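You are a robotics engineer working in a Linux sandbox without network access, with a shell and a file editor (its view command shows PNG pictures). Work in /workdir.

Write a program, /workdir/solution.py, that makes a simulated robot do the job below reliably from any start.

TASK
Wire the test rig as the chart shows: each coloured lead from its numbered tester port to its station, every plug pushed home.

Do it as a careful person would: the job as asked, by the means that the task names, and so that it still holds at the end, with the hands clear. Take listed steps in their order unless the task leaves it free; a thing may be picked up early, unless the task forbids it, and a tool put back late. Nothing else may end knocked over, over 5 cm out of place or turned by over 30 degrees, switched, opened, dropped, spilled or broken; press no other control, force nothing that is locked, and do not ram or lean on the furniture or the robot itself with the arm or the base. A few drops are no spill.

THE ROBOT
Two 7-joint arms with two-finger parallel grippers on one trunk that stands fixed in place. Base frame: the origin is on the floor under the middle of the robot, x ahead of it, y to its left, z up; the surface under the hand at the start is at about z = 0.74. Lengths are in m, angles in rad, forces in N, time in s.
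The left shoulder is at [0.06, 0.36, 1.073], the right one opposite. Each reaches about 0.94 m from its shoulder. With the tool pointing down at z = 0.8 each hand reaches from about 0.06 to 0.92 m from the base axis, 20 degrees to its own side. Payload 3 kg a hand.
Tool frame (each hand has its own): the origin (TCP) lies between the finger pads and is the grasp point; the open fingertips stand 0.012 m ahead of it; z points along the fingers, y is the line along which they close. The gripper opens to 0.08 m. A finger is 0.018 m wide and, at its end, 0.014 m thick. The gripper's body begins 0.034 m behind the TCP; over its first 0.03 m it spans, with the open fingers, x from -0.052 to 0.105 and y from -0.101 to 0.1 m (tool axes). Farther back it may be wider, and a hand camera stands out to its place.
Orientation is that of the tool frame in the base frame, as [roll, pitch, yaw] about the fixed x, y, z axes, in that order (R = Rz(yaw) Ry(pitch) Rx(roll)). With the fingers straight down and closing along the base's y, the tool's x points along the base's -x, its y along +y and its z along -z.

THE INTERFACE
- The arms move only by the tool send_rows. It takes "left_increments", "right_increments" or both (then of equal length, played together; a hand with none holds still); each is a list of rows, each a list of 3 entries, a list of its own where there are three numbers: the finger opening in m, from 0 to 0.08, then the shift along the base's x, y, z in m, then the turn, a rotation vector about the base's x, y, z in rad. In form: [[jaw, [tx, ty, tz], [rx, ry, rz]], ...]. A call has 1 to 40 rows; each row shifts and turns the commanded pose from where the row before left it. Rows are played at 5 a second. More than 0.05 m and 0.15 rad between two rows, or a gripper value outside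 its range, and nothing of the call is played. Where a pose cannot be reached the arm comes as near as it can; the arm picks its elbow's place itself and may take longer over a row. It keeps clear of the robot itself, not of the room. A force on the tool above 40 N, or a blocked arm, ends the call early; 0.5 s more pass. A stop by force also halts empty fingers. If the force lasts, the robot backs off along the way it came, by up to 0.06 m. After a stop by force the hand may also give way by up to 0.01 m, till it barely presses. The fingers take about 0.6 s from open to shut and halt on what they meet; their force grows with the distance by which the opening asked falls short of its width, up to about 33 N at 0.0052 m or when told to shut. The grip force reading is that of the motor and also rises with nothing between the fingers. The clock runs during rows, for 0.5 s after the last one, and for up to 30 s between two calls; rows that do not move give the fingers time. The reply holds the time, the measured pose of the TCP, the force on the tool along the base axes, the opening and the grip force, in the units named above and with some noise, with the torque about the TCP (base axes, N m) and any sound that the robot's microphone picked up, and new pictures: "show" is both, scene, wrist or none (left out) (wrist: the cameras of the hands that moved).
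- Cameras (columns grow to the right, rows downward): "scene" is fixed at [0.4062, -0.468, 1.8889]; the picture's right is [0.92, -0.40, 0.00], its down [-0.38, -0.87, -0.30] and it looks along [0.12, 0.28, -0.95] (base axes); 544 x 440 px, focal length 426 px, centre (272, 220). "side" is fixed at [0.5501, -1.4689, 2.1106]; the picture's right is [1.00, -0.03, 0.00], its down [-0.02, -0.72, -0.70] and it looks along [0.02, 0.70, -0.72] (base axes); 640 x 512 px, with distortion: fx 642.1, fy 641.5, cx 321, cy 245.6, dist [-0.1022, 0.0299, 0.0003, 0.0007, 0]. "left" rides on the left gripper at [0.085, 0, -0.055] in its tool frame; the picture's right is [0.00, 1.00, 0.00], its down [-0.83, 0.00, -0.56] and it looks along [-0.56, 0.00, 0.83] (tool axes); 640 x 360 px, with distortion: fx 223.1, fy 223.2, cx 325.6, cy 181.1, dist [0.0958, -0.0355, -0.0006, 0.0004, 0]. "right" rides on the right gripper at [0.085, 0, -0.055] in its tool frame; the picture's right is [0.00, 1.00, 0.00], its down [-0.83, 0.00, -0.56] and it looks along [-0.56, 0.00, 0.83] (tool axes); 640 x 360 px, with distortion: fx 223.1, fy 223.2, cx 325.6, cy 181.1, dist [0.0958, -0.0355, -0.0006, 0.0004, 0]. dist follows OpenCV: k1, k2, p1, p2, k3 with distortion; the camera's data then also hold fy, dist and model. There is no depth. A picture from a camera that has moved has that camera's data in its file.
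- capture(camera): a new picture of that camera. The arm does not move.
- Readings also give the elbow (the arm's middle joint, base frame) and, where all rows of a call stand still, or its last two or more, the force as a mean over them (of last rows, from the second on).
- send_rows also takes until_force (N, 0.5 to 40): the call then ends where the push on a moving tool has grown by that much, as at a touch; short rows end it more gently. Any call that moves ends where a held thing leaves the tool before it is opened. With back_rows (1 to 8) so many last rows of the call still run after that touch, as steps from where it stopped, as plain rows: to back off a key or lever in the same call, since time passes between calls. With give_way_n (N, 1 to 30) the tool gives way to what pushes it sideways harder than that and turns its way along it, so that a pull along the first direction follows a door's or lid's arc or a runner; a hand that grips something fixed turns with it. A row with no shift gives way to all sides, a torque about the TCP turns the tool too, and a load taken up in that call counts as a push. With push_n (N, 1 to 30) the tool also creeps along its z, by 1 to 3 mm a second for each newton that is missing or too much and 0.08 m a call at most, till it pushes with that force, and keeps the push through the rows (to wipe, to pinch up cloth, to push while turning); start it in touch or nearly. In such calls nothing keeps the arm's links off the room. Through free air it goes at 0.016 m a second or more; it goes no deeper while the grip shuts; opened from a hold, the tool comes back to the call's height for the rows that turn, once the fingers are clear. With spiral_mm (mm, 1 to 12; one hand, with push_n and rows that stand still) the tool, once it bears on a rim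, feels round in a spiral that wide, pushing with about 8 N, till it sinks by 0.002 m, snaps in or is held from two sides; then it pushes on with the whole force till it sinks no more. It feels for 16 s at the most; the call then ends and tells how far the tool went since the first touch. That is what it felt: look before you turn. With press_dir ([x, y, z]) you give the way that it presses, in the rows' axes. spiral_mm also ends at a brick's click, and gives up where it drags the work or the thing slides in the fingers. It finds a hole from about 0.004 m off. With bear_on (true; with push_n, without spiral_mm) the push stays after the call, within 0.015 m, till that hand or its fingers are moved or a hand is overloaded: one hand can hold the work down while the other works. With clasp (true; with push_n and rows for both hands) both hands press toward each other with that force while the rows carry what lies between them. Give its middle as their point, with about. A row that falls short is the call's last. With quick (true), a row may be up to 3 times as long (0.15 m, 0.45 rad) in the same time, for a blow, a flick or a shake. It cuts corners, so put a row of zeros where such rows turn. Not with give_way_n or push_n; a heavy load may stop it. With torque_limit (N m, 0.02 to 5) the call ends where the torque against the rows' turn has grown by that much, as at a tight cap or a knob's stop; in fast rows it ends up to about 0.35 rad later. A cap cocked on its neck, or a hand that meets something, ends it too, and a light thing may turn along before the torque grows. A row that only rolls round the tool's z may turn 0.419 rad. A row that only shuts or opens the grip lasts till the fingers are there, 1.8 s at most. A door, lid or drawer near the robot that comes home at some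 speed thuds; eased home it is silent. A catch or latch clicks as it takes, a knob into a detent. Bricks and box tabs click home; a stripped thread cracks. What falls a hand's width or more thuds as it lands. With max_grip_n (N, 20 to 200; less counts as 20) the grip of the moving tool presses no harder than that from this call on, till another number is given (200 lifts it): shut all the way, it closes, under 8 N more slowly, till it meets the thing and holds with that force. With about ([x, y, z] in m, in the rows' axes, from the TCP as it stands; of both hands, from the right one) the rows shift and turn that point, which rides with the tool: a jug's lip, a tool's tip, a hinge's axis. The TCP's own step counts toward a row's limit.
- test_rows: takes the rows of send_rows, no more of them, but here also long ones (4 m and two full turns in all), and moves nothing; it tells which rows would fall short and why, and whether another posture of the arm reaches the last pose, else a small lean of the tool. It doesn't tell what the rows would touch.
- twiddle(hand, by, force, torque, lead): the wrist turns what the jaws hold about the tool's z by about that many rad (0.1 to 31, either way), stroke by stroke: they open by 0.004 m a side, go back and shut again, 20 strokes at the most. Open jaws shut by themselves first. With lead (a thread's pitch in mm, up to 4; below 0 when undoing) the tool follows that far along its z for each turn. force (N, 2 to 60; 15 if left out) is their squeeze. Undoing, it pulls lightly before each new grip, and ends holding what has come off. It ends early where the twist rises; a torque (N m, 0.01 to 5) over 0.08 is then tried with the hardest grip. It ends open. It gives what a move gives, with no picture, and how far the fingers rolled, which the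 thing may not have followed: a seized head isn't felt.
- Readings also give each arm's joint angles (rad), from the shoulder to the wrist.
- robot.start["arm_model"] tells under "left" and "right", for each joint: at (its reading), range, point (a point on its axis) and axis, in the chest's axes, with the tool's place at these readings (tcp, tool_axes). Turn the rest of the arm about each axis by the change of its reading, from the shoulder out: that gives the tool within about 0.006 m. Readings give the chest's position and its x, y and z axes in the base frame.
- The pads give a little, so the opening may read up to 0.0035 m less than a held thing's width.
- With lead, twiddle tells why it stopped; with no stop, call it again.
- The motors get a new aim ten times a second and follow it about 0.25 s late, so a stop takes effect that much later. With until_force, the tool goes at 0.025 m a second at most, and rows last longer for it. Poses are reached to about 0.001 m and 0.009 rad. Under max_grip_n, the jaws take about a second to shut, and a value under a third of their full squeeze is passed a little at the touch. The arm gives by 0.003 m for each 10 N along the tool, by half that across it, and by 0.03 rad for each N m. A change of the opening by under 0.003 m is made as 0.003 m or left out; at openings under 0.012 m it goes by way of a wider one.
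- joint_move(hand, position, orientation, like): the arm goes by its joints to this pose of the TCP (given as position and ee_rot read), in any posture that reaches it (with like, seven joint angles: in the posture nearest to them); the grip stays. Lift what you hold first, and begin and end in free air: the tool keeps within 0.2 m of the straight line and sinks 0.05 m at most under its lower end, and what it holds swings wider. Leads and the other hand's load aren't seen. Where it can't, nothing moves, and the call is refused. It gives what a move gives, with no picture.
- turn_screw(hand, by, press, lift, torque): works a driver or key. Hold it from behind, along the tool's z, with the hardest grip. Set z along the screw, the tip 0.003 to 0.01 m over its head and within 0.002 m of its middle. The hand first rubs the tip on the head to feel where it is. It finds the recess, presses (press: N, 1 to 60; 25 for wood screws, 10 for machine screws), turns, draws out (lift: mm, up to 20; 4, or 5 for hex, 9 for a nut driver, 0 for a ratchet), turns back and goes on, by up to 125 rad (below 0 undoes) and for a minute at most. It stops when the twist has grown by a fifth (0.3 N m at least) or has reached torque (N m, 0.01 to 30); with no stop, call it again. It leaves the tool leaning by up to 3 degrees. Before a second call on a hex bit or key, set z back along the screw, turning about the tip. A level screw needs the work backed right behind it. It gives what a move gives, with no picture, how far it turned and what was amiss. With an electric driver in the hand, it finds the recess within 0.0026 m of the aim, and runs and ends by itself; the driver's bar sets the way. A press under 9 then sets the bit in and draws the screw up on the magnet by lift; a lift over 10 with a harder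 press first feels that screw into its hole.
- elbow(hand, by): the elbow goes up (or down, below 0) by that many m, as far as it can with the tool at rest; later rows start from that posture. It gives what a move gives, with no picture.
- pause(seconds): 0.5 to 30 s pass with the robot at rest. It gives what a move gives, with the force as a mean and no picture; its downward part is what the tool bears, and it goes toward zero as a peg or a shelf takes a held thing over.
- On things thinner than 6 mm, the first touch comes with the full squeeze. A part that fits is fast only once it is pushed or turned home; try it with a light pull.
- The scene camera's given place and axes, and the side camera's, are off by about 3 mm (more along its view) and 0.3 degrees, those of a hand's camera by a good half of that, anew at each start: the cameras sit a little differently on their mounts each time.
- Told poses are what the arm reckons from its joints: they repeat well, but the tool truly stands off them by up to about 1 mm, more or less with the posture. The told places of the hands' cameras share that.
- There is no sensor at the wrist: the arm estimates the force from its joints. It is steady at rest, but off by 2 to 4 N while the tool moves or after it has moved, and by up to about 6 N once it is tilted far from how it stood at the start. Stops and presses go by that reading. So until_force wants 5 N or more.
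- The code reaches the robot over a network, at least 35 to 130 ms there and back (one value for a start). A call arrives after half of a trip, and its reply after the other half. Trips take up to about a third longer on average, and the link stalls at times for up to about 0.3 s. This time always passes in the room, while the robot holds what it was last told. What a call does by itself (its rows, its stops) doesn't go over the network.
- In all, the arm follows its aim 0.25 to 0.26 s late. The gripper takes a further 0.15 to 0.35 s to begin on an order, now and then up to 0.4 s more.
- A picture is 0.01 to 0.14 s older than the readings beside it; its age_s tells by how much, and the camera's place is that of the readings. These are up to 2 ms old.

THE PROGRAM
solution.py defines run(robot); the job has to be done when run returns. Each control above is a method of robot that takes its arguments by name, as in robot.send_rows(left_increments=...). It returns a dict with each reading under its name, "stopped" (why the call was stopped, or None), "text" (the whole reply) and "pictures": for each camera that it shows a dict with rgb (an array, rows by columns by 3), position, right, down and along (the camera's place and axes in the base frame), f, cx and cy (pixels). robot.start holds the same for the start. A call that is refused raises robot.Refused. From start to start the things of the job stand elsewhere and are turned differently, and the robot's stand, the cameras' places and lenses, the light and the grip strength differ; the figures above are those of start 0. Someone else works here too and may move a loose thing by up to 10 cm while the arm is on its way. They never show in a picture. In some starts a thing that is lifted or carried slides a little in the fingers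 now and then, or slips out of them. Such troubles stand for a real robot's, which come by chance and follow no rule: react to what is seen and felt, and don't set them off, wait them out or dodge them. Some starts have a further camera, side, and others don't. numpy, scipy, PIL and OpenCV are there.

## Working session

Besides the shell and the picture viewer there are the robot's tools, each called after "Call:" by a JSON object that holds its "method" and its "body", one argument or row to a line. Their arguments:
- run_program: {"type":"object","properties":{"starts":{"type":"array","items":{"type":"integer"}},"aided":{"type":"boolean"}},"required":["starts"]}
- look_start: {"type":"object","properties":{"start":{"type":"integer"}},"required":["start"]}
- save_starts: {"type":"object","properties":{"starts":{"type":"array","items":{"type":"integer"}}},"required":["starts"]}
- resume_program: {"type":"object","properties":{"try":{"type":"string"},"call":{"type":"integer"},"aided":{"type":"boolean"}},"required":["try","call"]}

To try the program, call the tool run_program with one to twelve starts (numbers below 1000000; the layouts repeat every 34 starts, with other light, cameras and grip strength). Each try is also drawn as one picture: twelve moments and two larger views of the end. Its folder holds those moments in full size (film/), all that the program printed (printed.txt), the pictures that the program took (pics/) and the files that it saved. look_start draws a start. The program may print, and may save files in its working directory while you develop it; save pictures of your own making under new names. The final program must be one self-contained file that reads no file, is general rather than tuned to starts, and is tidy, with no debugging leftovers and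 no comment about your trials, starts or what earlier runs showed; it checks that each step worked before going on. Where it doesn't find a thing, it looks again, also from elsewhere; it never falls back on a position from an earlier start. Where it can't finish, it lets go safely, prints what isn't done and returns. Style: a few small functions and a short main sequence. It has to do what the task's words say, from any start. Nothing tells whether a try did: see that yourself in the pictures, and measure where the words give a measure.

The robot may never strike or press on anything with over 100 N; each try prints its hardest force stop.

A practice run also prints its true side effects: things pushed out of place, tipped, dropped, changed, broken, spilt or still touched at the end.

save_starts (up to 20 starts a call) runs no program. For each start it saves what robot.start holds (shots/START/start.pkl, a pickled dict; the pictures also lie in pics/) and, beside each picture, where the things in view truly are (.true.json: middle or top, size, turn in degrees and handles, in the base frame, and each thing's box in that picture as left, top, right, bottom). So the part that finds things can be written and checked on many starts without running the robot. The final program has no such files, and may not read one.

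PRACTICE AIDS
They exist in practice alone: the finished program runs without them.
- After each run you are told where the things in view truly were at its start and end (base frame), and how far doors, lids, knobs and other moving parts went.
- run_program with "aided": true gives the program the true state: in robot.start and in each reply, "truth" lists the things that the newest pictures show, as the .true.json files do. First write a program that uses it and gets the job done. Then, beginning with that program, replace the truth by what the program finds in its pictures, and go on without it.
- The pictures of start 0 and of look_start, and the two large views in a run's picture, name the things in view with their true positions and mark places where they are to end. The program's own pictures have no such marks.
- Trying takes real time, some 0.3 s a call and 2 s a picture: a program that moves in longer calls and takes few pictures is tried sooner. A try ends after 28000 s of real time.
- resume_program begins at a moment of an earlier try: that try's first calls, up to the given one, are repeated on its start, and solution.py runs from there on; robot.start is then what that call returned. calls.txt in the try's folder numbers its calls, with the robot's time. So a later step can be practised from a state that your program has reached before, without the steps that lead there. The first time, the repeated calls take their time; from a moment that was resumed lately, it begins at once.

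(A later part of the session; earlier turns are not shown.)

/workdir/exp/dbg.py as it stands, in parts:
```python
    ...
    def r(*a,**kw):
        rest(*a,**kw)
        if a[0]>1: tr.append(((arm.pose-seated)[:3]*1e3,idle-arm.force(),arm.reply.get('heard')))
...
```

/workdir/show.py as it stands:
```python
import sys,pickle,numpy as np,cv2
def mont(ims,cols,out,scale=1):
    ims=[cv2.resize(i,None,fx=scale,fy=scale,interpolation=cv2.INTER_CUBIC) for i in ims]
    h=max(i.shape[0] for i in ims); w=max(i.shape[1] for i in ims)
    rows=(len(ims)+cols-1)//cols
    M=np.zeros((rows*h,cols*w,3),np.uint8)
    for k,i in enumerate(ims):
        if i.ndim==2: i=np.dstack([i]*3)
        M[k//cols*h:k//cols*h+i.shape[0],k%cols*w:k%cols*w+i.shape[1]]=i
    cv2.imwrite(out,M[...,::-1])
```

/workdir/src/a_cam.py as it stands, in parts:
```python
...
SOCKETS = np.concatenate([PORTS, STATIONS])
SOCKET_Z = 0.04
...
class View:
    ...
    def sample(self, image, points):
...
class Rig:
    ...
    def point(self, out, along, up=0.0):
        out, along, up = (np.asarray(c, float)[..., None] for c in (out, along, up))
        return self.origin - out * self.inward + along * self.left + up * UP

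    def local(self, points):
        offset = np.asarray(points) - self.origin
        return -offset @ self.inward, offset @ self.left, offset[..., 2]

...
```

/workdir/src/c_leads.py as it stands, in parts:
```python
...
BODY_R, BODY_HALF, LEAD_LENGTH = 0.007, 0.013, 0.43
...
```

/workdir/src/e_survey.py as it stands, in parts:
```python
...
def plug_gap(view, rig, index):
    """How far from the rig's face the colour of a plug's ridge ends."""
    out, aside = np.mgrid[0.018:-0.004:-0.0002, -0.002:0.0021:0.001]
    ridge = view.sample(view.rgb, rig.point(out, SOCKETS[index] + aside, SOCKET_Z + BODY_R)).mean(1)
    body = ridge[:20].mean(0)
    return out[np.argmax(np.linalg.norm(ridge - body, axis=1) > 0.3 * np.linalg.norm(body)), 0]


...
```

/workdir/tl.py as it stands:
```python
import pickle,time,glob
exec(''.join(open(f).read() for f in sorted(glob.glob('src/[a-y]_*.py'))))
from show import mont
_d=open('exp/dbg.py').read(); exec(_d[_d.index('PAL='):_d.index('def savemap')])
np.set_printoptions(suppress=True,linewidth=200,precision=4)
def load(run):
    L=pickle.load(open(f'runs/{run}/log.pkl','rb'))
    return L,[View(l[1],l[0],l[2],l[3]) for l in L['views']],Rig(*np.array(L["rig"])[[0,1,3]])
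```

View /workdir/runs/020_start17/film.png

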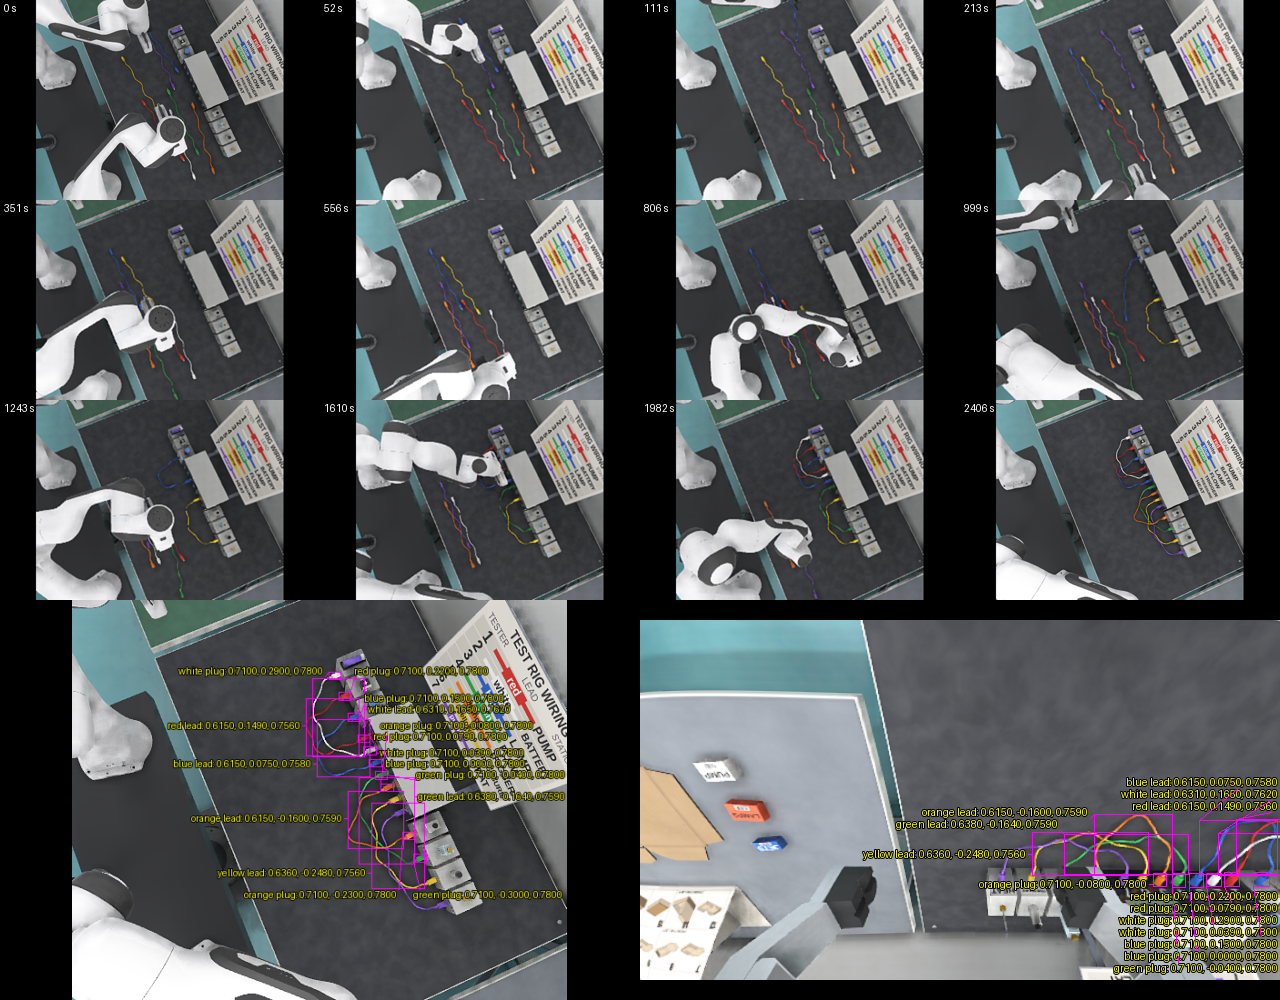

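```bash
cd /workdir; grep -n -B6 -A16 "STATE 6 proud" runs/020_start23/out.txt | cut -c1-200; echo; for s in 16 23; do grep -n -B9 -A5 "arm fell short" runs/020_start$s/out.txt | cut -c1-200; echo; done; grep -n -B30 "INSERT False" runs/020_start21/out.txt | grep -v "   move" | cut -c1-200
```

```text
651-STATE 5 home
652-   move right t 1871.7 [ 0.657 -0.491  0.905  0.001 -0.05 ] err [ 0.5 -1.   0.3 -2.  -4. ] F [-0.9 -1.8  1.5] w 0.0797 q [-2.4 -0.8  2.1  1.9  0.8  1.  -0.7] 
653-   move right t 1875.1 [ 0.34  -0.53   1.073  0.     0.   ] err [-0.2  0.3  0.4  1.6 -2. ] F [ 2.8 -1.  -0.5] w 0.0797 q [-1.3 -0.9  0.7  2.7  0.6  1.3 -1. ] 
654-STATE 13 home
655-   move right t 1877.9 [ 0.657 -0.211  0.905  0.001 -0.05 ] err [-0.4 -0.4  0.1 -4.3 -6. ] F [ 0.1 -2.8  0.3] w 0.0797 q [-1.9 -0.9  1.9  1.9  0.9  1.2 -0.3] 
656-   move right t 1881.9 [ 0.34  -0.53   1.073  0.     0.   ] err [-0.4 -0.2 -0.6  3.6  5. ] F [ 0.3  0.  -1.4] w 0.0797 q [-1.3 -0.9  0.7  2.7  0.5  1.3 -1. ] 
657:STATE 6 proud
658-   move right t 1885.3 [ 0.687 -0.211  0.836  0.001  0.524] err [-1.2  0.5  0.3 -2.5 -4.6] F [ 1.6 -1.6  1.1] w 0.0214 q [-1.8 -1.1  2.1  2.   1.7  0.5 -0.8] 
659-   move right t 1886.5 [ 0.692 -0.211  0.809  0.001  0.524] err [ 1.3 -0.3  0.3  5.1  1.4] F [ 2.4 -1.2  0.4] w 0.0214 q [-1.8 -1.1  2.1  1.9  1.8  0.5 -0.8] 
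660-   move right t 1889.9 [ 0.692 -0.211  0.791  0.001  0.524] err [-0.1  0.8  0.2  2.1  0.4] F [ 1.4 -0.3  0.9] w 0.0214 q [-1.9 -1.2  2.1  1.9  1.8  0.5 -0.8] 
661-Trying anew: the fingers did not close on the lead alone
662-   move right t 1899.4 [ 0.64  -0.209  0.98  -0.005  0.1  ] err [ 1.4 -0.8 -1.8  2.2  1. ] F [ 0.3 -0.8 -1.8] w 0.0259 q [-1.7 -0.9  1.7  2.   1.   1.1 -0.4] 
663-   move right t 1902.1 [ 0.34  -0.53   1.073  0.     0.   ] err [ 0.7  1.2 -0.5 -1.6  5. ] F [ 1.8 -0.8 -1.1] w 0.0796 q [-1.4 -0.9  0.7  2.7  0.6  1.3 -1.1] 
664-   move right t 1904.9 [ 0.657 -0.211  0.905  0.001 -0.05 ] err [-0.8 -0.9  1.   0.2 -8. ] F [-1.  -1.2  1. ] w 0.0796 q [-1.9 -0.9  1.9  1.8  0.9  1.2 -0.3] 
665-   move right t 1908.9 [ 0.34  -0.53   1.073  0.     0.   ] err [-1.   0.6 -0.3  1.6  4. ] F [ 1.7 -1.4  1.7] w 0.0796 q [-1.3 -0.9  0.7  2.7  0.6  1.3 -1. ] 
666-STATE 6 home
667-All leads are wired as the chart shows.
668-real 1174.0037245750427

160-   move left t 516.7 [ 0.576 -0.134  0.847  0.918  0.1  ] err [-0.1  0.5  1.  -2.8  0. ] F [ 1.1  0.2 -1.3] w 0.0259 q [ 0.5  0.8  0.4  1.5 -0.5  1.   2. ] 
161- fit 0.93 [-1.9  0.1  0.5] 0.06 pitch -2.5
162- fit 0.93 [-1.9  0.1  0.5] 0.06 pitch -2.5
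163- SIGHT score 0.93 pitch -2.5 z 0.5 truth None
164-   move left t 519.4 [ 0.563 -0.15   0.803  0.982  0.48 ] err [ 1.7  0.8 -0.1  5.3 -3.8] F [ 0.5  0.  -1.3] w 0.0259 q [ 1.   1.  -0.2  1.3 -0.3  1.1  2.1] 
165-   move left t 520.4 [ 0.563 -0.15   0.776  0.982  0.48 ] err [-1.8 -1.3 -0.4 -6.7 -1.8] F [-0.7 -1.6 -0.8] w 0.0259 q [ 1.1  1.  -0.2  1.3 -0.3  1.   2.1] 
166-   move left t 522.7 [ 0.563 -0.15   0.758  0.982  0.48 ] err [-0.2 -1.   0.1  4.8  7.2] F [ 0.1  0.3 -1.4] w 0.0259 q [ 1.1  1.1 -0.2  1.2 -0.3  1.   2.1] 
167- hold [-6.1  0.  15.1] level 30.4 w 0.0126 grip 40.0
168-   move left t 540.9 [ 0.496 -0.251  1.15   0.985  0.1  ] err [  0.3   4.4 -11.    2.2  -4. ] F [ 0.5  0.6 -1.6] w 0.0126 q [ 1.   0.9 -0.1  0.5  0.   1.8  1.9] SHORT
169:Trying anew: the arm fell short
170-   move left t 545.7 [ 0.563 -0.15   0.778  0.982  0.48 ] err [ 1.2  0.1  1.2 -2.7 -3.8] F [ 0.6 -1.2 -0.7] w 0.0126 q [ 1.1  1.  -0.3  1.3 -0.2  1.   2. ] 
171-   move left t 547.6 [ 0.563 -0.15   0.761  0.982  0.48 ] err [-0.8  0.4 -1.  -3.3  1.2] F [ 0.2 -0.8 -0.5] w 0.0126 q [ 1.1  1.1 -0.3  1.3 -0.2  1.   2. ] 
172-   move left t 552.6 [ 0.534 -0.191  0.98   0.979  0.1  ] err [-0.5 -0.3  0.   0.2  1. ] F [ 0.4  0.1 -1.3] w 0.0255 q [ 1.   0.7 -0.2  1.3  0.   1.2  1.8] 
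173-   move left t 557.4 [0.34  0.53  1.073 0.    0.   ] err [ 1.2  0.5  0.5  1.6 -2. ] F [ 0.  -0.7 -0.4] w 0.0795 q [ 0.4 -1.  -0.8  2.7 -0.7  1.4  0.1] 
174-   move left t 561.1 [ 0.483  0.029  1.13   0.001 -0.1  ] err [-0.9  0.8  0.   4.1 -0. ] F [ 0.9 -1.1 -1.5] w 0.0795 q [ 1.  -0.  -0.4  1.9  0.1  1.3  0.6] 

409-MAP 16 t1212 c660 | o(0.35,-0.52) o(0.34,-0.13) g(0.32,-0.52) g(0.32,-0.14) p(0.40,-0.14) p(0.40,-0.53)
410-PICK right purple [ 0.403 -0.138  0.007] 1.57
411-   move right t 1217.9 [ 0.319 -0.241  0.977  1.571  0.1  ] err [ 0.6  0.8  0.4 -1.  -2. ] F [ 1.3 -2.6  0.6] w 0.0265 q [ 0.7 -0.8 -0.4  3.  -0.2  0.9 -1. ] 
412-   move right t 1219.4 [ 0.409 -0.221  0.847  1.571  0.1  ] err [ 0.2 -0.9  1.  -3.1 -1. ] F [0.2 0.5 0.6] w 0.0265 q [ 1.  -0.  -0.6  2.8  0.3  0.3 -1.5] 
413-   move right t 1222.0 [ 0.319 -0.221  0.847  1.571  0.1  ] err [-0.1  0.1 -0.3 -3.9  3. ] F [ 1.8 -1.8  0.7] w 0.0265 q [ 1.4 -0.4 -1.2  3.  -0.8  0.3 -0.6] 
414- fit 0.97 [-0.4 -0.   0. ] -0.0 pitch -0.2
415- fit 0.97 [-0.4 -0.   0.1] -0.0 pitch -0.4
416- SIGHT score 0.97 pitch -0.4 z 0.1 truth None
417-   move right t 1224.3 [ 0.318 -0.241  0.802  1.568  0.516] err [   0.7   20.    44.7   -0.7 -411. ] F [ 0.8 -2.   0.5] w 0.0265 q [ 1.4 -0.4 -1.2  3.  -0.8  0.3 -0.6] SHORT
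418:Trying anew: the arm fell short
419-   move right t 1229.5 [ 0.319 -0.271  0.98   1.568  0.1  ] err [-0.4 -0.   0.4  2.5 -3. ] F [ 1.7  0.3 -1.3] w 0.0265 q [ 1.  -1.1 -0.8  3.  -0.7  1.1 -0.7] 
420-   move right t 1233.0 [ 0.34  -0.53   1.073  0.     0.   ] err [-0.2 -0.5 -0.9 -1.6 -0. ] F [0.1 0.1 1.1] w 0.0799 q [ 0.4 -1.  -0.8  2.7 -0.6  1.4  0. ] 
421-   move left t 1236.2 [ 0.432  0.029  1.13   0.001 -0.1  ] err [-0.9  0.3  0.   1.1  2. ] F [-0.1  0.8  2.4] w 0.0263 q [ 0.6 -0.1  0.1  2.1  0.1  1.3  0.7] 
422-   move left t 1238.8 [ 0.432  0.289  1.13   0.001 -0.1  ] err [-0.3  0.1 -0.4 -2.1 -3. ] F [-1.2  0.7  0.3] w 0.0263 q [ 0.4 -0.5 -0.2  2.4 -0.1  1.3  0.3] 
423-   move left t 1241.7 [0.34  0.53  1.073 0.    0.   ] err [ 0.1 -0.4 -0.2  0.4  2. ] F [-1.4 -0.5  2.6] w 0.0799 q [ 0.1 -0.8 -0.6  2.7 -0.4  1.2 -0.2] 

152-   test left_ left hand would fall short: row 4, 5, 6, 7, 8, 9, 10, 11 (row 4: the arm is stretched; short by 0.153 m and 0.
153-PICK left white [ 0.199 -0.075  0.007] 0.92
157- fit 0.92 [-2.  -0.8  0.9] -0.01 pitch -4.3
158- fit 0.92 [-2.  -0.8  1. ] -0.01 pitch -4.6
159- SIGHT score 0.92 pitch -4.3 z 0.9 truth None
163- hold [-5.7  0.  15.5] level 29.7 w 0.0128 grip 26.6
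165-LOWER [0.203 0.07 ] [0.061 0.33 ]
167-   JOINT left 503.5 [0.52  0.029 1.15 ] [ 0.1  0.   0.6  1.9 -0.2  1.3  1.7] 
169- socket 7
173- PUSH rim -11.2:-1 -9.7:-0 -8.2:-1 -8.2:4 -8.0:7 -7.8:10 -7.7:13 | yz [ 0.1 -0.7] [-0.1 -2.6] Fyz [-2.   1.8] w 0.0128
176- PUSH jammed -11.8:1 -10.0:-0 -9.0:0 -7.7:3 -7.6:7 -7.5:9 -7.0:14 -6.7:17 -6.1:19 | yz [-0.1  2.8] [0.2 0.2] Fyz [-1.8 -0.6] w 0.0128
177- PUSH jammed -6.5:5 -6.4:8 -6.2:15 -5.7:16 -5.1:20 | yz [-0.   4.2] [-0.   2.6] Fyz [-2.4  1.8] w 0.0128
178- PUSH jammed -5.4:6 -5.3:10 -5.1:17 -4.5:20 | yz [0.3 6.3] [0.1 6. ] Fyz [-3.2  1.5] w 0.0128
179- PUSH jammed -5.0:2 -4.8:8 -4.7:12 -4.1:15 -3.3:18 -2.7:19 | yz [-0.   1.1] [-0.2 -1. ] Fyz [0.2 2.4] w 0.0128
182: INSERT False
```

```bash
cd /workdir; cat > t14.py <<'E'
exec(open('tl.py').read())
import sys
ims=[]
for run in sys.argv[1:]:
    L,V,rig=load(run)
    n=len(L['states']); first=n-14-(sum(s!='home' for _,_,s in L['states'][-15:]))
    for k,index,s in L['states'][first:]:
        v=V[k]
        o,a=np.mgrid[-0.01:0.05:0.0004,0.015:-0.015:-0.0004]
        im=v.sample(v.rgb,rig.point(o,SOCKETS[index]+a,SOCKET_Z+BODY_R)).copy()
        cv2.putText(im,s[:1]+'%.1f'%(plug_gap(v,rig,index)*1e3),(1,145),0,.4,(0,255,255)); cv2.putText(im,run[9:]+'/%d'%index,(1,10),0,.35,(0,255,255))
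        cv2.line(im,(0,25),(6,25),(0,255,0),1)
        ims.append(im)
mont(ims,22,'v/a.png',1.1)
E
python t14.py $(cd runs; ls -d 020_*)
```

```text
(no output)
```

View /workdir/v/a.png

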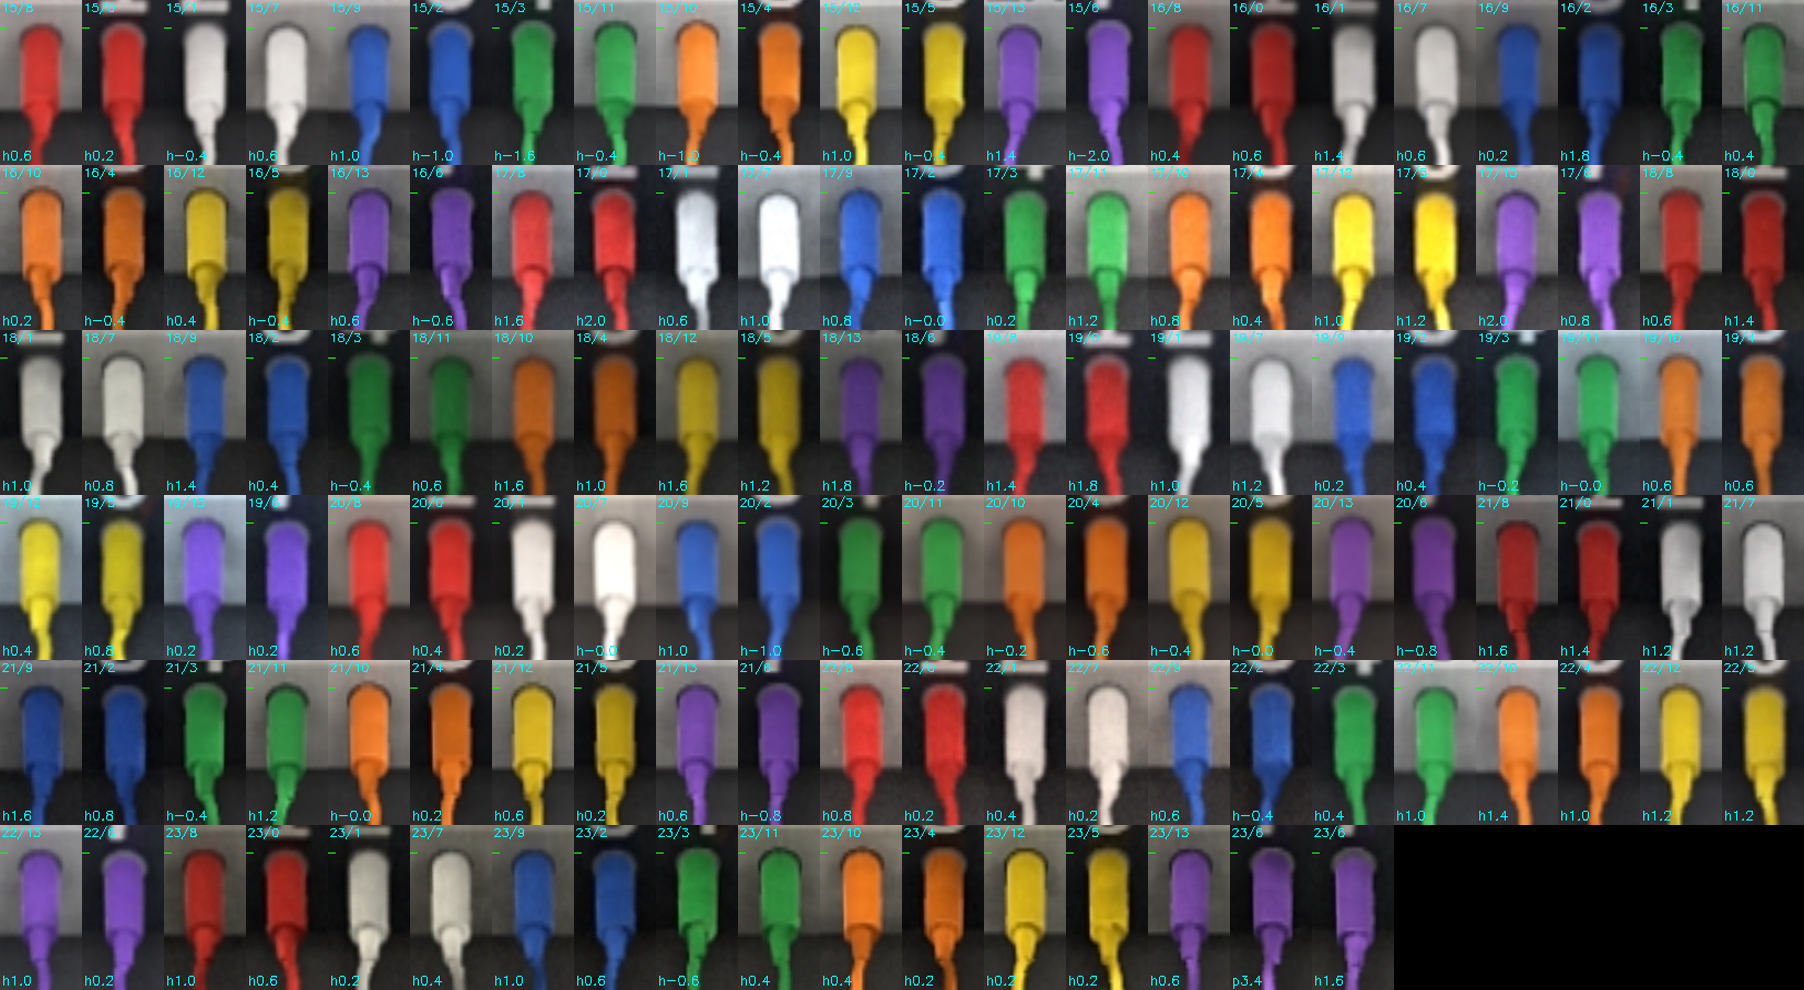

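```bash
cd /workdir; cat > t15.py <<'E'
exec(open('tl.py').read())
import sys,os
if not os.path.exists('ridges.pkl'):
    R=[]
    for run in sorted(glob.glob('runs/019_*')+glob.glob('runs/020_*')+glob.glob('runs/016_*')):
        run=run[5:]
        try: L,V,rig=load(run)
        except Exception as e: continue
        for n,(k,index,s) in enumerate(L.get('states',[])):
            v=V[k]
            T=[t for t in (L['views'][k][5] or []) if t['name'].endswith('plug')]
            d=0
            if run[:3]=='019' and n>=14:
                t=min(T,key=lambda t:np.linalg.norm(np.array(t['centre'])-rig.point(0.013,SOCKETS[index],0.04)))
                q=np.array(rig.local(np.array(t['centre'])))-[0.013,SOCKETS[index],0.04]
                d=q[0]*1e3 if np.linalg.norm(q)<0.02 else 99
            out, aside = np.mgrid[0.018:-0.006:-0.0002, -0.002:0.0021:0.001]
            R.append((run,index,d,v.sample(v.rgb, rig.point(out, SOCKETS[index] + aside, SOCKET_Z + BODY_R)).mean(1)))
    pickle.dump(R,open('ridges.pkl','wb'))
R=pickle.load(open('ridges.pkl','rb'))
out=np.mgrid[0.018:-0.006:-0.0002]*1e3
def a(r): body=r[:20].mean(0); return out[np.argmax(np.linalg.norm(r-body,axis=1)>0.3*np.linalg.norm(body))]
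def b(r,w,th):
    ch=np.linalg.norm(r[w:]-r[:-w],axis=1)/np.linalg.norm(r[:-w],axis=1); return out[np.argmax(ch>th)+w]
for name,f in [('old',a)]+[((w,th),lambda r,w=w,th=th:b(r,w,th)) for w in (10,15,20,25) for th in (0.2,0.25,0.3,0.35)]:
    g=np.array([f(r[3]) for r in R]); d=np.array([r[2] for r in R])
    h=np.sort(g[d<1]); print(name,len(h),'home',h[[0,len(h)//2]].round(1),h[-5:].round(1),'1-2',np.sort(g[(d>1)&(d<2)]).round(1),'2-8',np.sort(g[(d>2)&(d<9)])[:6].round(1),'miss',np.sort(g[d>9])[:3].round(1))
E
python t15.py
```

```text
old 357 home [-2.  1.] [3.4 3.4 3.4 3.6 3.8] 1-2 [1.8 1.8 2.  2.2 2.2] 2-8 [2.8 2.8 3.  3.2 3.4 4. ] miss [ 9.8 10.2 10.4]
(10, 0.2) 357 home [-2.6  0.8] [3.4 3.4 3.8 3.8 3.8] 1-2 [0.  1.8 2.  2.  2.2] 2-8 [2.8 3.  3.2 3.2 3.4 3.6] miss [10.6 10.8 11. ]
(10, 0.25) 357 home [-3.2  0.2] [2.8 3.  3.  3.2 3.4] 1-2 [-1.6 -1.2 -0.6 -0.4  1.6] 2-8 [-0.8 -0.2  1.8  2.4  2.8  3. ] miss [10.4 10.6 10.8]
(10, 0.3) 357 home [-3.6 -0.4] [16. 16. 16. 16. 16.] 1-2 [-1.8 -1.4 -0.8 -0.6  1.4] 2-8 [-1.6 -0.8 -0.4  2.   2.6  2.6] miss [10.  10.4 10.6]
(10, 0.35) 357 home [-5.  -0.8] [16. 16. 16. 16. 16.] 1-2 [-2.  -1.4 -1.  -0.8  0.8] 2-8 [-1.8 -1.4 -1.  -0.6  1.6  2.2] miss [ 9.6 10.2 10.4]
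(15, 0.2) 357 home [-2.4  1.2] [3.6 3.8 3.8 3.8 4.2] 1-2 [2.2 2.4 2.4 2.6 2.8] 2-8 [3.2 3.2 3.6 3.6 3.8 4.4] miss [10.6 10.8 11. ]
(15, 0.25) 357 home [-2.6  0.6] [3.2 3.2 3.4 3.6 3.6] 1-2 [1.6 1.8 1.8 1.8 2. ] 2-8 [2.8 3.  3.  3.2 3.4 3.6] miss [10.4 10.6 10.8]
(15, 0.3) 357 home [-3.8  0. ] [2.8 2.8 3.  3.  3.2] 1-2 [-1.2 -0.4  1.   1.2  1.6] 2-8 [1.8 2.  2.2 2.2 2.6 3. ] miss [10.  10.4 10.6]
(15, 0.35) 357 home [-4.  -0.6] [15. 15. 15. 15. 15.] 1-2 [-1.8 -1.4 -0.8 -0.8  1.2] 2-8 [-1.8 -1.  -0.6  1.8  2.4  2.6] miss [ 9.8 10.2 10.4]
(20, 0.2) 357 home [-2.   1.4] [3.8 3.8 3.8 4.2 4.4] 1-2 [2.4 2.4 2.6 2.8 3. ] 2-8 [3.2 3.4 3.8 3.8 3.8 4.4] miss [10.4 10.6 10.8]
(20, 0.25) 357 home [-2.4  0.8] [3.4 3.4 3.4 3.6 3.8] 1-2 [2.  2.  2.  2.2 2.4] 2-8 [3.  3.  3.2 3.4 3.4 4. ] miss [10.2 10.4 10.8]
(20, 0.3) 357 home [-3.2  0.2] [2.8 3.  3.2 3.2 3.4] 1-2 [1.4 1.4 1.6 1.6 1.6] 2-8 [2.4 2.6 2.6 3.  3.2 3.2] miss [10.  10.4 10.6]
(20, 0.35) 357 home [-4.2 -0.2] [2.4 2.6 2.8 2.8 2.8] 1-2 [-0.2  0.6  0.6  1.   1.4] 2-8 [1.8 1.8 2.  2.  2.4 2.8] miss [ 9.8 10.2 10.4]
(25, 0.2) 357 home [-1.8  1.4] [4.4 4.6 4.6 5.  5.2] 1-2 [2.4 2.6 2.8 2.8 3.2] 2-8 [3.2 3.4 3.8 3.8 3.8 4.4] miss [10.4 10.6 10.8]
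(25, 0.25) 357 home [-2.4  0.8] [3.4 3.4 3.4 3.6 4. ] 1-2 [2.  2.  2.2 2.2 2.6] 2-8 [3.  3.  3.2 3.4 3.6 4. ] miss [10.2 10.4 10.8]
(25, 0.3) 357 home [-2.8  0.4] [3.  3.  3.2 3.2 3.4] 1-2 [1.6 1.6 1.6 1.8 1.8] 2-8 [2.6 2.6 2.6 3.  3.2 3.4] miss [ 9.8 10.2 10.4]
(25, 0.35) 357 home [-5.  -0.2] [2.6 2.6 2.6 2.8 3. ] 1-2 [0.8 1.  1.  1.  1.4] 2-8 [2.  2.2 2.2 2.4 2.8 2.8] miss [ 9.6 10.  10.2]
```

```bash
cd /workdir; for d in runs/019_start*; do sed -n '/^RESULT/,$p' $d/out.txt | grep -E "PUSH" | cut -c1-170; done; grep -h "^ PUSH" runs/020*/out.txt | grep -E "jammed|rim" | cut -c1-170
```

```text
 PUSH jammed -5.2:5 -4.7:8 -2.9:9 -1.5:10 -1.2:13 -1.2:17 -0.8:20 | yz [0.1 0.3] [ 0.2 -1. ] Fyz [-1.7 -2.4] w 0.0128
 PUSH jammed -1.3:5 -1.3:12 -1.2:14 -1.0:20 | yz [0.1 1. ] [0.  0.6] Fyz [-0.9  0.1] w 0.0128
 PUSH jammed -1.0:5 -1.0:8 -1.0:14 -0.9:18 -0.8:20 | yz [-0.2  2.7] [-0.2  2.9] Fyz [-0.6  3.4] w 0.0128
 PUSH jammed -0.8:9 -0.1:12 -0.1:15 0.0:18 | yz [-0.1  0.1] [ 0.  -0.7] Fyz [-2.  -3.3] w 0.0128
 PUSH jammed -4.4:3 -3.9:8 -2.7:8 -1.2:8 -0.5:8 -0.5:14 -0.4:17 0.3:19 | yz [1.  0.4] [ 0.2 -0.4] Fyz [-5.2 -2.9] w 0.0128
 PUSH jammed 0.1:5 0.2:11 0.2:14 0.2:17 2.2:18 3.2:18 | yz [0.4 0.3] [0.4 0.6] Fyz [-4.6  2.4] w 0.0128
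 PUSH jammed 3.0:4 3.0:11 3.1:14 3.2:17 5.5:19 | yz [0.6 2. ] [0.4 1.7] Fyz [-3.8  3.5] w 0.0128
 PUSH jammed 5.3:5 | yz [0.2 0.5] [0.2 0.5] Fyz [-2.8 -1.9] w 0.0128
 PUSH jammed -5.6:5 -5.3:7 -4.6:8 -3.1:10 -2.5:12 -2.4:17 -2.2:20 | yz [0.1 0.1] [-0.5 -1.1] Fyz [-2.8 -1.6] w 0.0126
 PUSH jammed -2.3:5 -2.0:7 -1.8:13 -1.3:16 -0.7:19 | yz [0.2 1.5] [-0.   1.3] Fyz [-5.2 -0.5] w 0.0126
 PUSH jammed -0.9:6 -0.9:10 -0.6:14 -0.5:18 | yz [0.4 3.2] [-0.7  2.9] Fyz [-5.4  4.1] w 0.0129
 PUSH jammed -0.6:6 -0.5:12 -0.4:15 0.4:18 | yz [-0.4  0.6] [-0.4  0.3] Fyz [-4.9 -3. ] w 0.0129
 PUSH jammed -5.1:3 -4.6:7 -3.9:10 -3.7:11 -2.8:14 0.7:7 1.0:12 1.1:17 2.0:19 | yz [-0.5 -0.4] [ 0.2 -1.3] Fyz [-3.3 -3.4] w 0.0129
 PUSH jammed 1.7:6 1.9:9 1.9:13 2.0:18 | yz [ 0.2 -0. ] [ 0.1 -0.1] Fyz [-6.3 -1.8] w 0.0129
 PUSH jammed 1.8:2 1.8:9 1.9:12 1.9:18 | yz [0.2 1.1] [-0.   1.3] Fyz [-5.7 -1.9] w 0.0129
 PUSH jammed 2.0:7 2.3:13 2.2:17 2.3:20 | yz [-0.1  0.5] [ 0.1 -0.6] Fyz [-4.8 -5.1] w 0.0129
 PUSH jammed -4.5:3 -4.0:8 -2.8:8 -1.1:9 -1.1:12 -1.0:18 -0.9:22 | yz [ 0.5 -0.6] [ 0.1 -0.9] Fyz [ 0.4 -3.9] w 0.0129
 PUSH jammed -1.1:3 -1.0:8 -1.0:12 -0.9:18 | yz [-0.  -0.2] [ 0.1 -0.2] Fyz [0.8 0.2] w 0.0129
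 PUSH jammed -1.0:5 -1.0:8 -1.0:14 -0.9:19 | yz [0.3 1.9] [0.2 2.1] Fyz [1.2 2.6] w 0.0129
 PUSH jammed -1.2:7 -0.8:10 -0.7:14 -0.7:19 | yz [-0.  -0.3] [ 0.1 -0.5] Fyz [ 2.2 -4. ] w 0.0129
 PUSH jammed -5.6:7 -5.4:9 -3.7:9 -2.3:9 -2.0:13 -1.9:18 -1.9:20 | yz [-0.6 -0.3] [-0.6 -0.4] Fyz [-6.6 -2.5] w 0.0129
 PUSH jammed -1.9:4 -1.8:10 -1.8:15 -1.6:18 -1.0:23 | yz [-0.1  0.2] [-0.2  0.2] Fyz [-7.4  0.4] w 0.0129
 PUSH jammed -1.2:1 -1.1:8 -1.1:12 -1.1:14 -1.2:21 | yz [0.2 1.3] [-0.2  1.6] Fyz [-8.4  1.2] w 0.0129
 PUSH jammed -1.2:7 -0.9:11 -0.8:16 -0.7:19 | yz [-0.   0.1] [-0.5 -0.3] Fyz [-8.  -4.2] w 0.0129
 PUSH jammed -5.6:4 -5.4:7 -4.0:8 -2.2:7 -2.0:9 -1.9:13 -1.7:17 -1.1:18 -0.1:20 | yz [ 0.4 -0.3] [ 0.4 -1.3] Fyz [-7.5 -3.9] w 0.0126
 PUSH jammed -0.1:7 -0.1:13 -0.1:15 0.0:18 | yz [ 0.6 -0.8] [ 0.5 -0.9] Fyz [-6.2 -1.1] w 0.0126
 PUSH jammed -0.1:6 -0.1:12 -0.1:14 0.0:17 1.0:18 | yz [0.6 0.3] [ 0.1 -0.1] Fyz [-4.9  0.7] w 0.0126
 PUSH jammed 1.1:11 1.2:13 1.2:16 1.5:20 | yz [ 0.4 -1.3] [ 0.2 -2. ] Fyz [-8.  -5.8] w 0.0128
 PUSH jammed -5.3:4 -4.9:8 -3.3:9 -2.4:10 -2.2:13 -2.0:17 -0.8:19 | yz [-0.1  0.1] [ 0.7 -0.9] Fyz [-3.3  0.3] w 0.0128
 PUSH jammed -1.2:5 -1.1:9 -1.1:13 -1.0:17 -0.0:19 | yz [ 0.5 -0.3] [ 0.6 -0.1] Fyz [-2.6  2.5] w 0.0128
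 PUSH jammed -0.2:7 -0.2:11 -0.1:17 -0.0:19 | yz [0.7 2. ] [0.5 2.1] Fyz [-3.6  4.3] w 0.0128
 PUSH jammed 0.2:8 0.3:11 0.4:15 0.6:18 | yz [ 0.4 -0.3] [ 0.5 -0.8] Fyz [-3.2 -3.3] w 0.0128
 PUSH jammed -5.3:4 -5.1:7 -3.2:7 -1.9:7 -1.6:10 -1.5:13 -1.2:16 -0.4:17 1.7:18 | yz [-0.1  0.2] [ 0.4 -0.8] Fyz [-2.6 -2.3] w 0.0125
 PUSH jammed 1.7:6 1.7:9 2.0:14 2.5:17 2.7:18 4.8:17 | yz [0.3 0.5] [0.2 0.1] Fyz [-3.1  1.2] w 0.0125
 PUSH jammed 4.8:4 | yz [0.3 1.8] [0.3 1.8] Fyz [-3.6  4.5] w 0.0129
 PUSH jammed 4.7:8 | yz [0.2 0.3] [0.2 0.3] Fyz [-1.8 -1.8] w 0.0129
 PUSH rim -11.7:0 -10.1:-0 -9.6:2 -9.6:6 -9.3:12 | yz [0.9 0.3] [ 0.1 -0.6] Fyz [-0.4 -1. ] w 0.0127
 PUSH rim -11.9:-1 -10.1:-1 -9.3:0 -9.2:6 -9.1:9 -8.8:12 | yz [-0.2  2.6] [-0.5  2. ] Fyz [-1.3 -1.5] w 0.0127
 PUSH jammed -12.0:-0 -10.2:1 -8.4:1 -8.0:3 -6.7:6 -6.3:9 -6.2:13 -6.0:16 -5.7:19 | yz [-0.2 -2.6] [ 0.8 -3.9] Fyz [-4.1 -1.2] w 0.0127
 PUSH jammed -5.9:6 -5.6:9 -5.2:12 -4.6:15 -4.3:18 -4.1:22 | yz [ 0.9 -1.8] [ 0.4 -2.1] Fyz [-7.5 -1.4] w 0.0127
 PUSH jammed -12.3:-0 -10.2:0 -8.9:1 -7.7:3 -7.5:4 -5.9:5 -5.2:6 -4.2:9 -3.9:12 -3.6:15 -3.2:18 -2.6:21 | yz [-0.4  0.5] [1.2 0.3] Fyz [1.2 0.1] w 0.0129
 PUSH jammed -2.6:5 -2.7:9 -2.7:15 -2.6:18 | yz [1.  0.8] [1.1 1. ] Fyz [1.4 2.5] w 0.0129
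 PUSH jammed -2.6:6 -2.7:9 -2.6:12 -2.6:18 | yz [0.9 2.6] [0.8 2.9] Fyz [1.5 2.5] w 0.0129
 PUSH jammed -11.6:-0 -10.3:0 -8.7:1 -7.3:1 -6.5:3 -5.7:5 -4.4:7 -4.1:10 -3.5:14 -3.3:18 -1.8:18 | yz [0.5 0.1] [-0.3 -0.3] Fyz [-1.7  0.2] w 0.0129
 PUSH rim -11.2:-1 -9.7:-0 -8.2:-1 -8.2:4 -8.0:7 -7.8:10 -7.7:13 | yz [ 0.1 -0.7] [-0.1 -2.6] Fyz [-2.   1.8] w 0.0128
 PUSH jammed -11.8:1 -10.0:-0 -9.0:0 -7.7:3 -7.6:7 -7.5:9 -7.0:14 -6.7:17 -6.1:19 | yz [-0.1  2.8] [0.2 0.2] Fyz [-1.8 -0.6] w 0.0128
 PUSH jammed -6.5:5 -6.4:8 -6.2:15 -5.7:16 -5.1:20 | yz [-0.   4.2] [-0.   2.6] Fyz [-2.4  1.8] w 0.0128
 PUSH jammed -5.4:6 -5.3:10 -5.1:17 -4.5:20 | yz [0.3 6.3] [0.1 6. ] Fyz [-3.2  1.5] w 0.0128
 PUSH jammed -5.0:2 -4.8:8 -4.7:12 -4.1:15 -3.3:18 -2.7:19 | yz [-0.   1.1] [-0.2 -1. ] Fyz [0.2 2.4] w 0.0128
 PUSH jammed -11.6:0 -10.6:1 -8.5:0 -8.2:2 -6.9:5 -5.9:6 -4.7:8 -4.3:10 -3.7:13 -3.2:17 -2.8:21 | yz [ 0.2 -0.8] [ 0.4 -1.9] Fyz [-3.4  0.2] w 0.0128
 PUSH rim -12.2:-0 -10.1:0 -10.1:3 -10.0:11 | yz [ 0.4 -0.3] [ 0.5 -0.3] Fyz [-1.   0.2] w 0.0128
 PUSH rim -11.5:0 -10.0:0 -9.9:8 -9.8:11 | yz [-0.5  2.5] [-0.   2.2] Fyz [-0.8 -0.8] w 0.0128
 PUSH jammed -10.9:0 -9.7:1 -8.8:3 -7.8:5 -6.8:7 -6.3:10 -6.1:14 -5.7:18 | yz [ 0.3 -3. ] [-0.  -3.6] Fyz [-0.9 -0.5] w 0.0128
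 PUSH jammed -11.9:1 -10.0:1 -9.3:3 -8.0:7 -7.4:8 -5.9:9 -5.4:11 -5.1:13 -4.9:14 -4.1:17 -3.8:21 | yz [ 1.  -1.6] [-0.4 -2.7] Fyz [-4.1 -0.7] w 0.0129
 PUSH jammed -12.3:-0 -10.0:-1 -8.6:-0 -8.0:2 -7.1:4 -6.3:7 -5.3:8 -4.3:13 -4.0:16 -3.6:20 | yz [-0.5  0.1] [-0.1 -0.9] Fyz [-2.4 -2.5] w 0.0129
 PUSH jammed -10.8:1 -9.8:2 -9.3:3 -7.9:5 -6.9:6 -6.6:9 -6.3:13 -6.1:15 -6.0:18 | yz [-0.3  0.1] [-0.7 -1.5] Fyz [-1.7  0. ] w 0.0129
 PUSH jammed -6.1:6 -5.7:7 -5.2:10 -4.7:14 -4.4:18 | yz [-0.5  1.2] [-1.1  0.6] Fyz [-2.9 -2.5] w 0.0129
```

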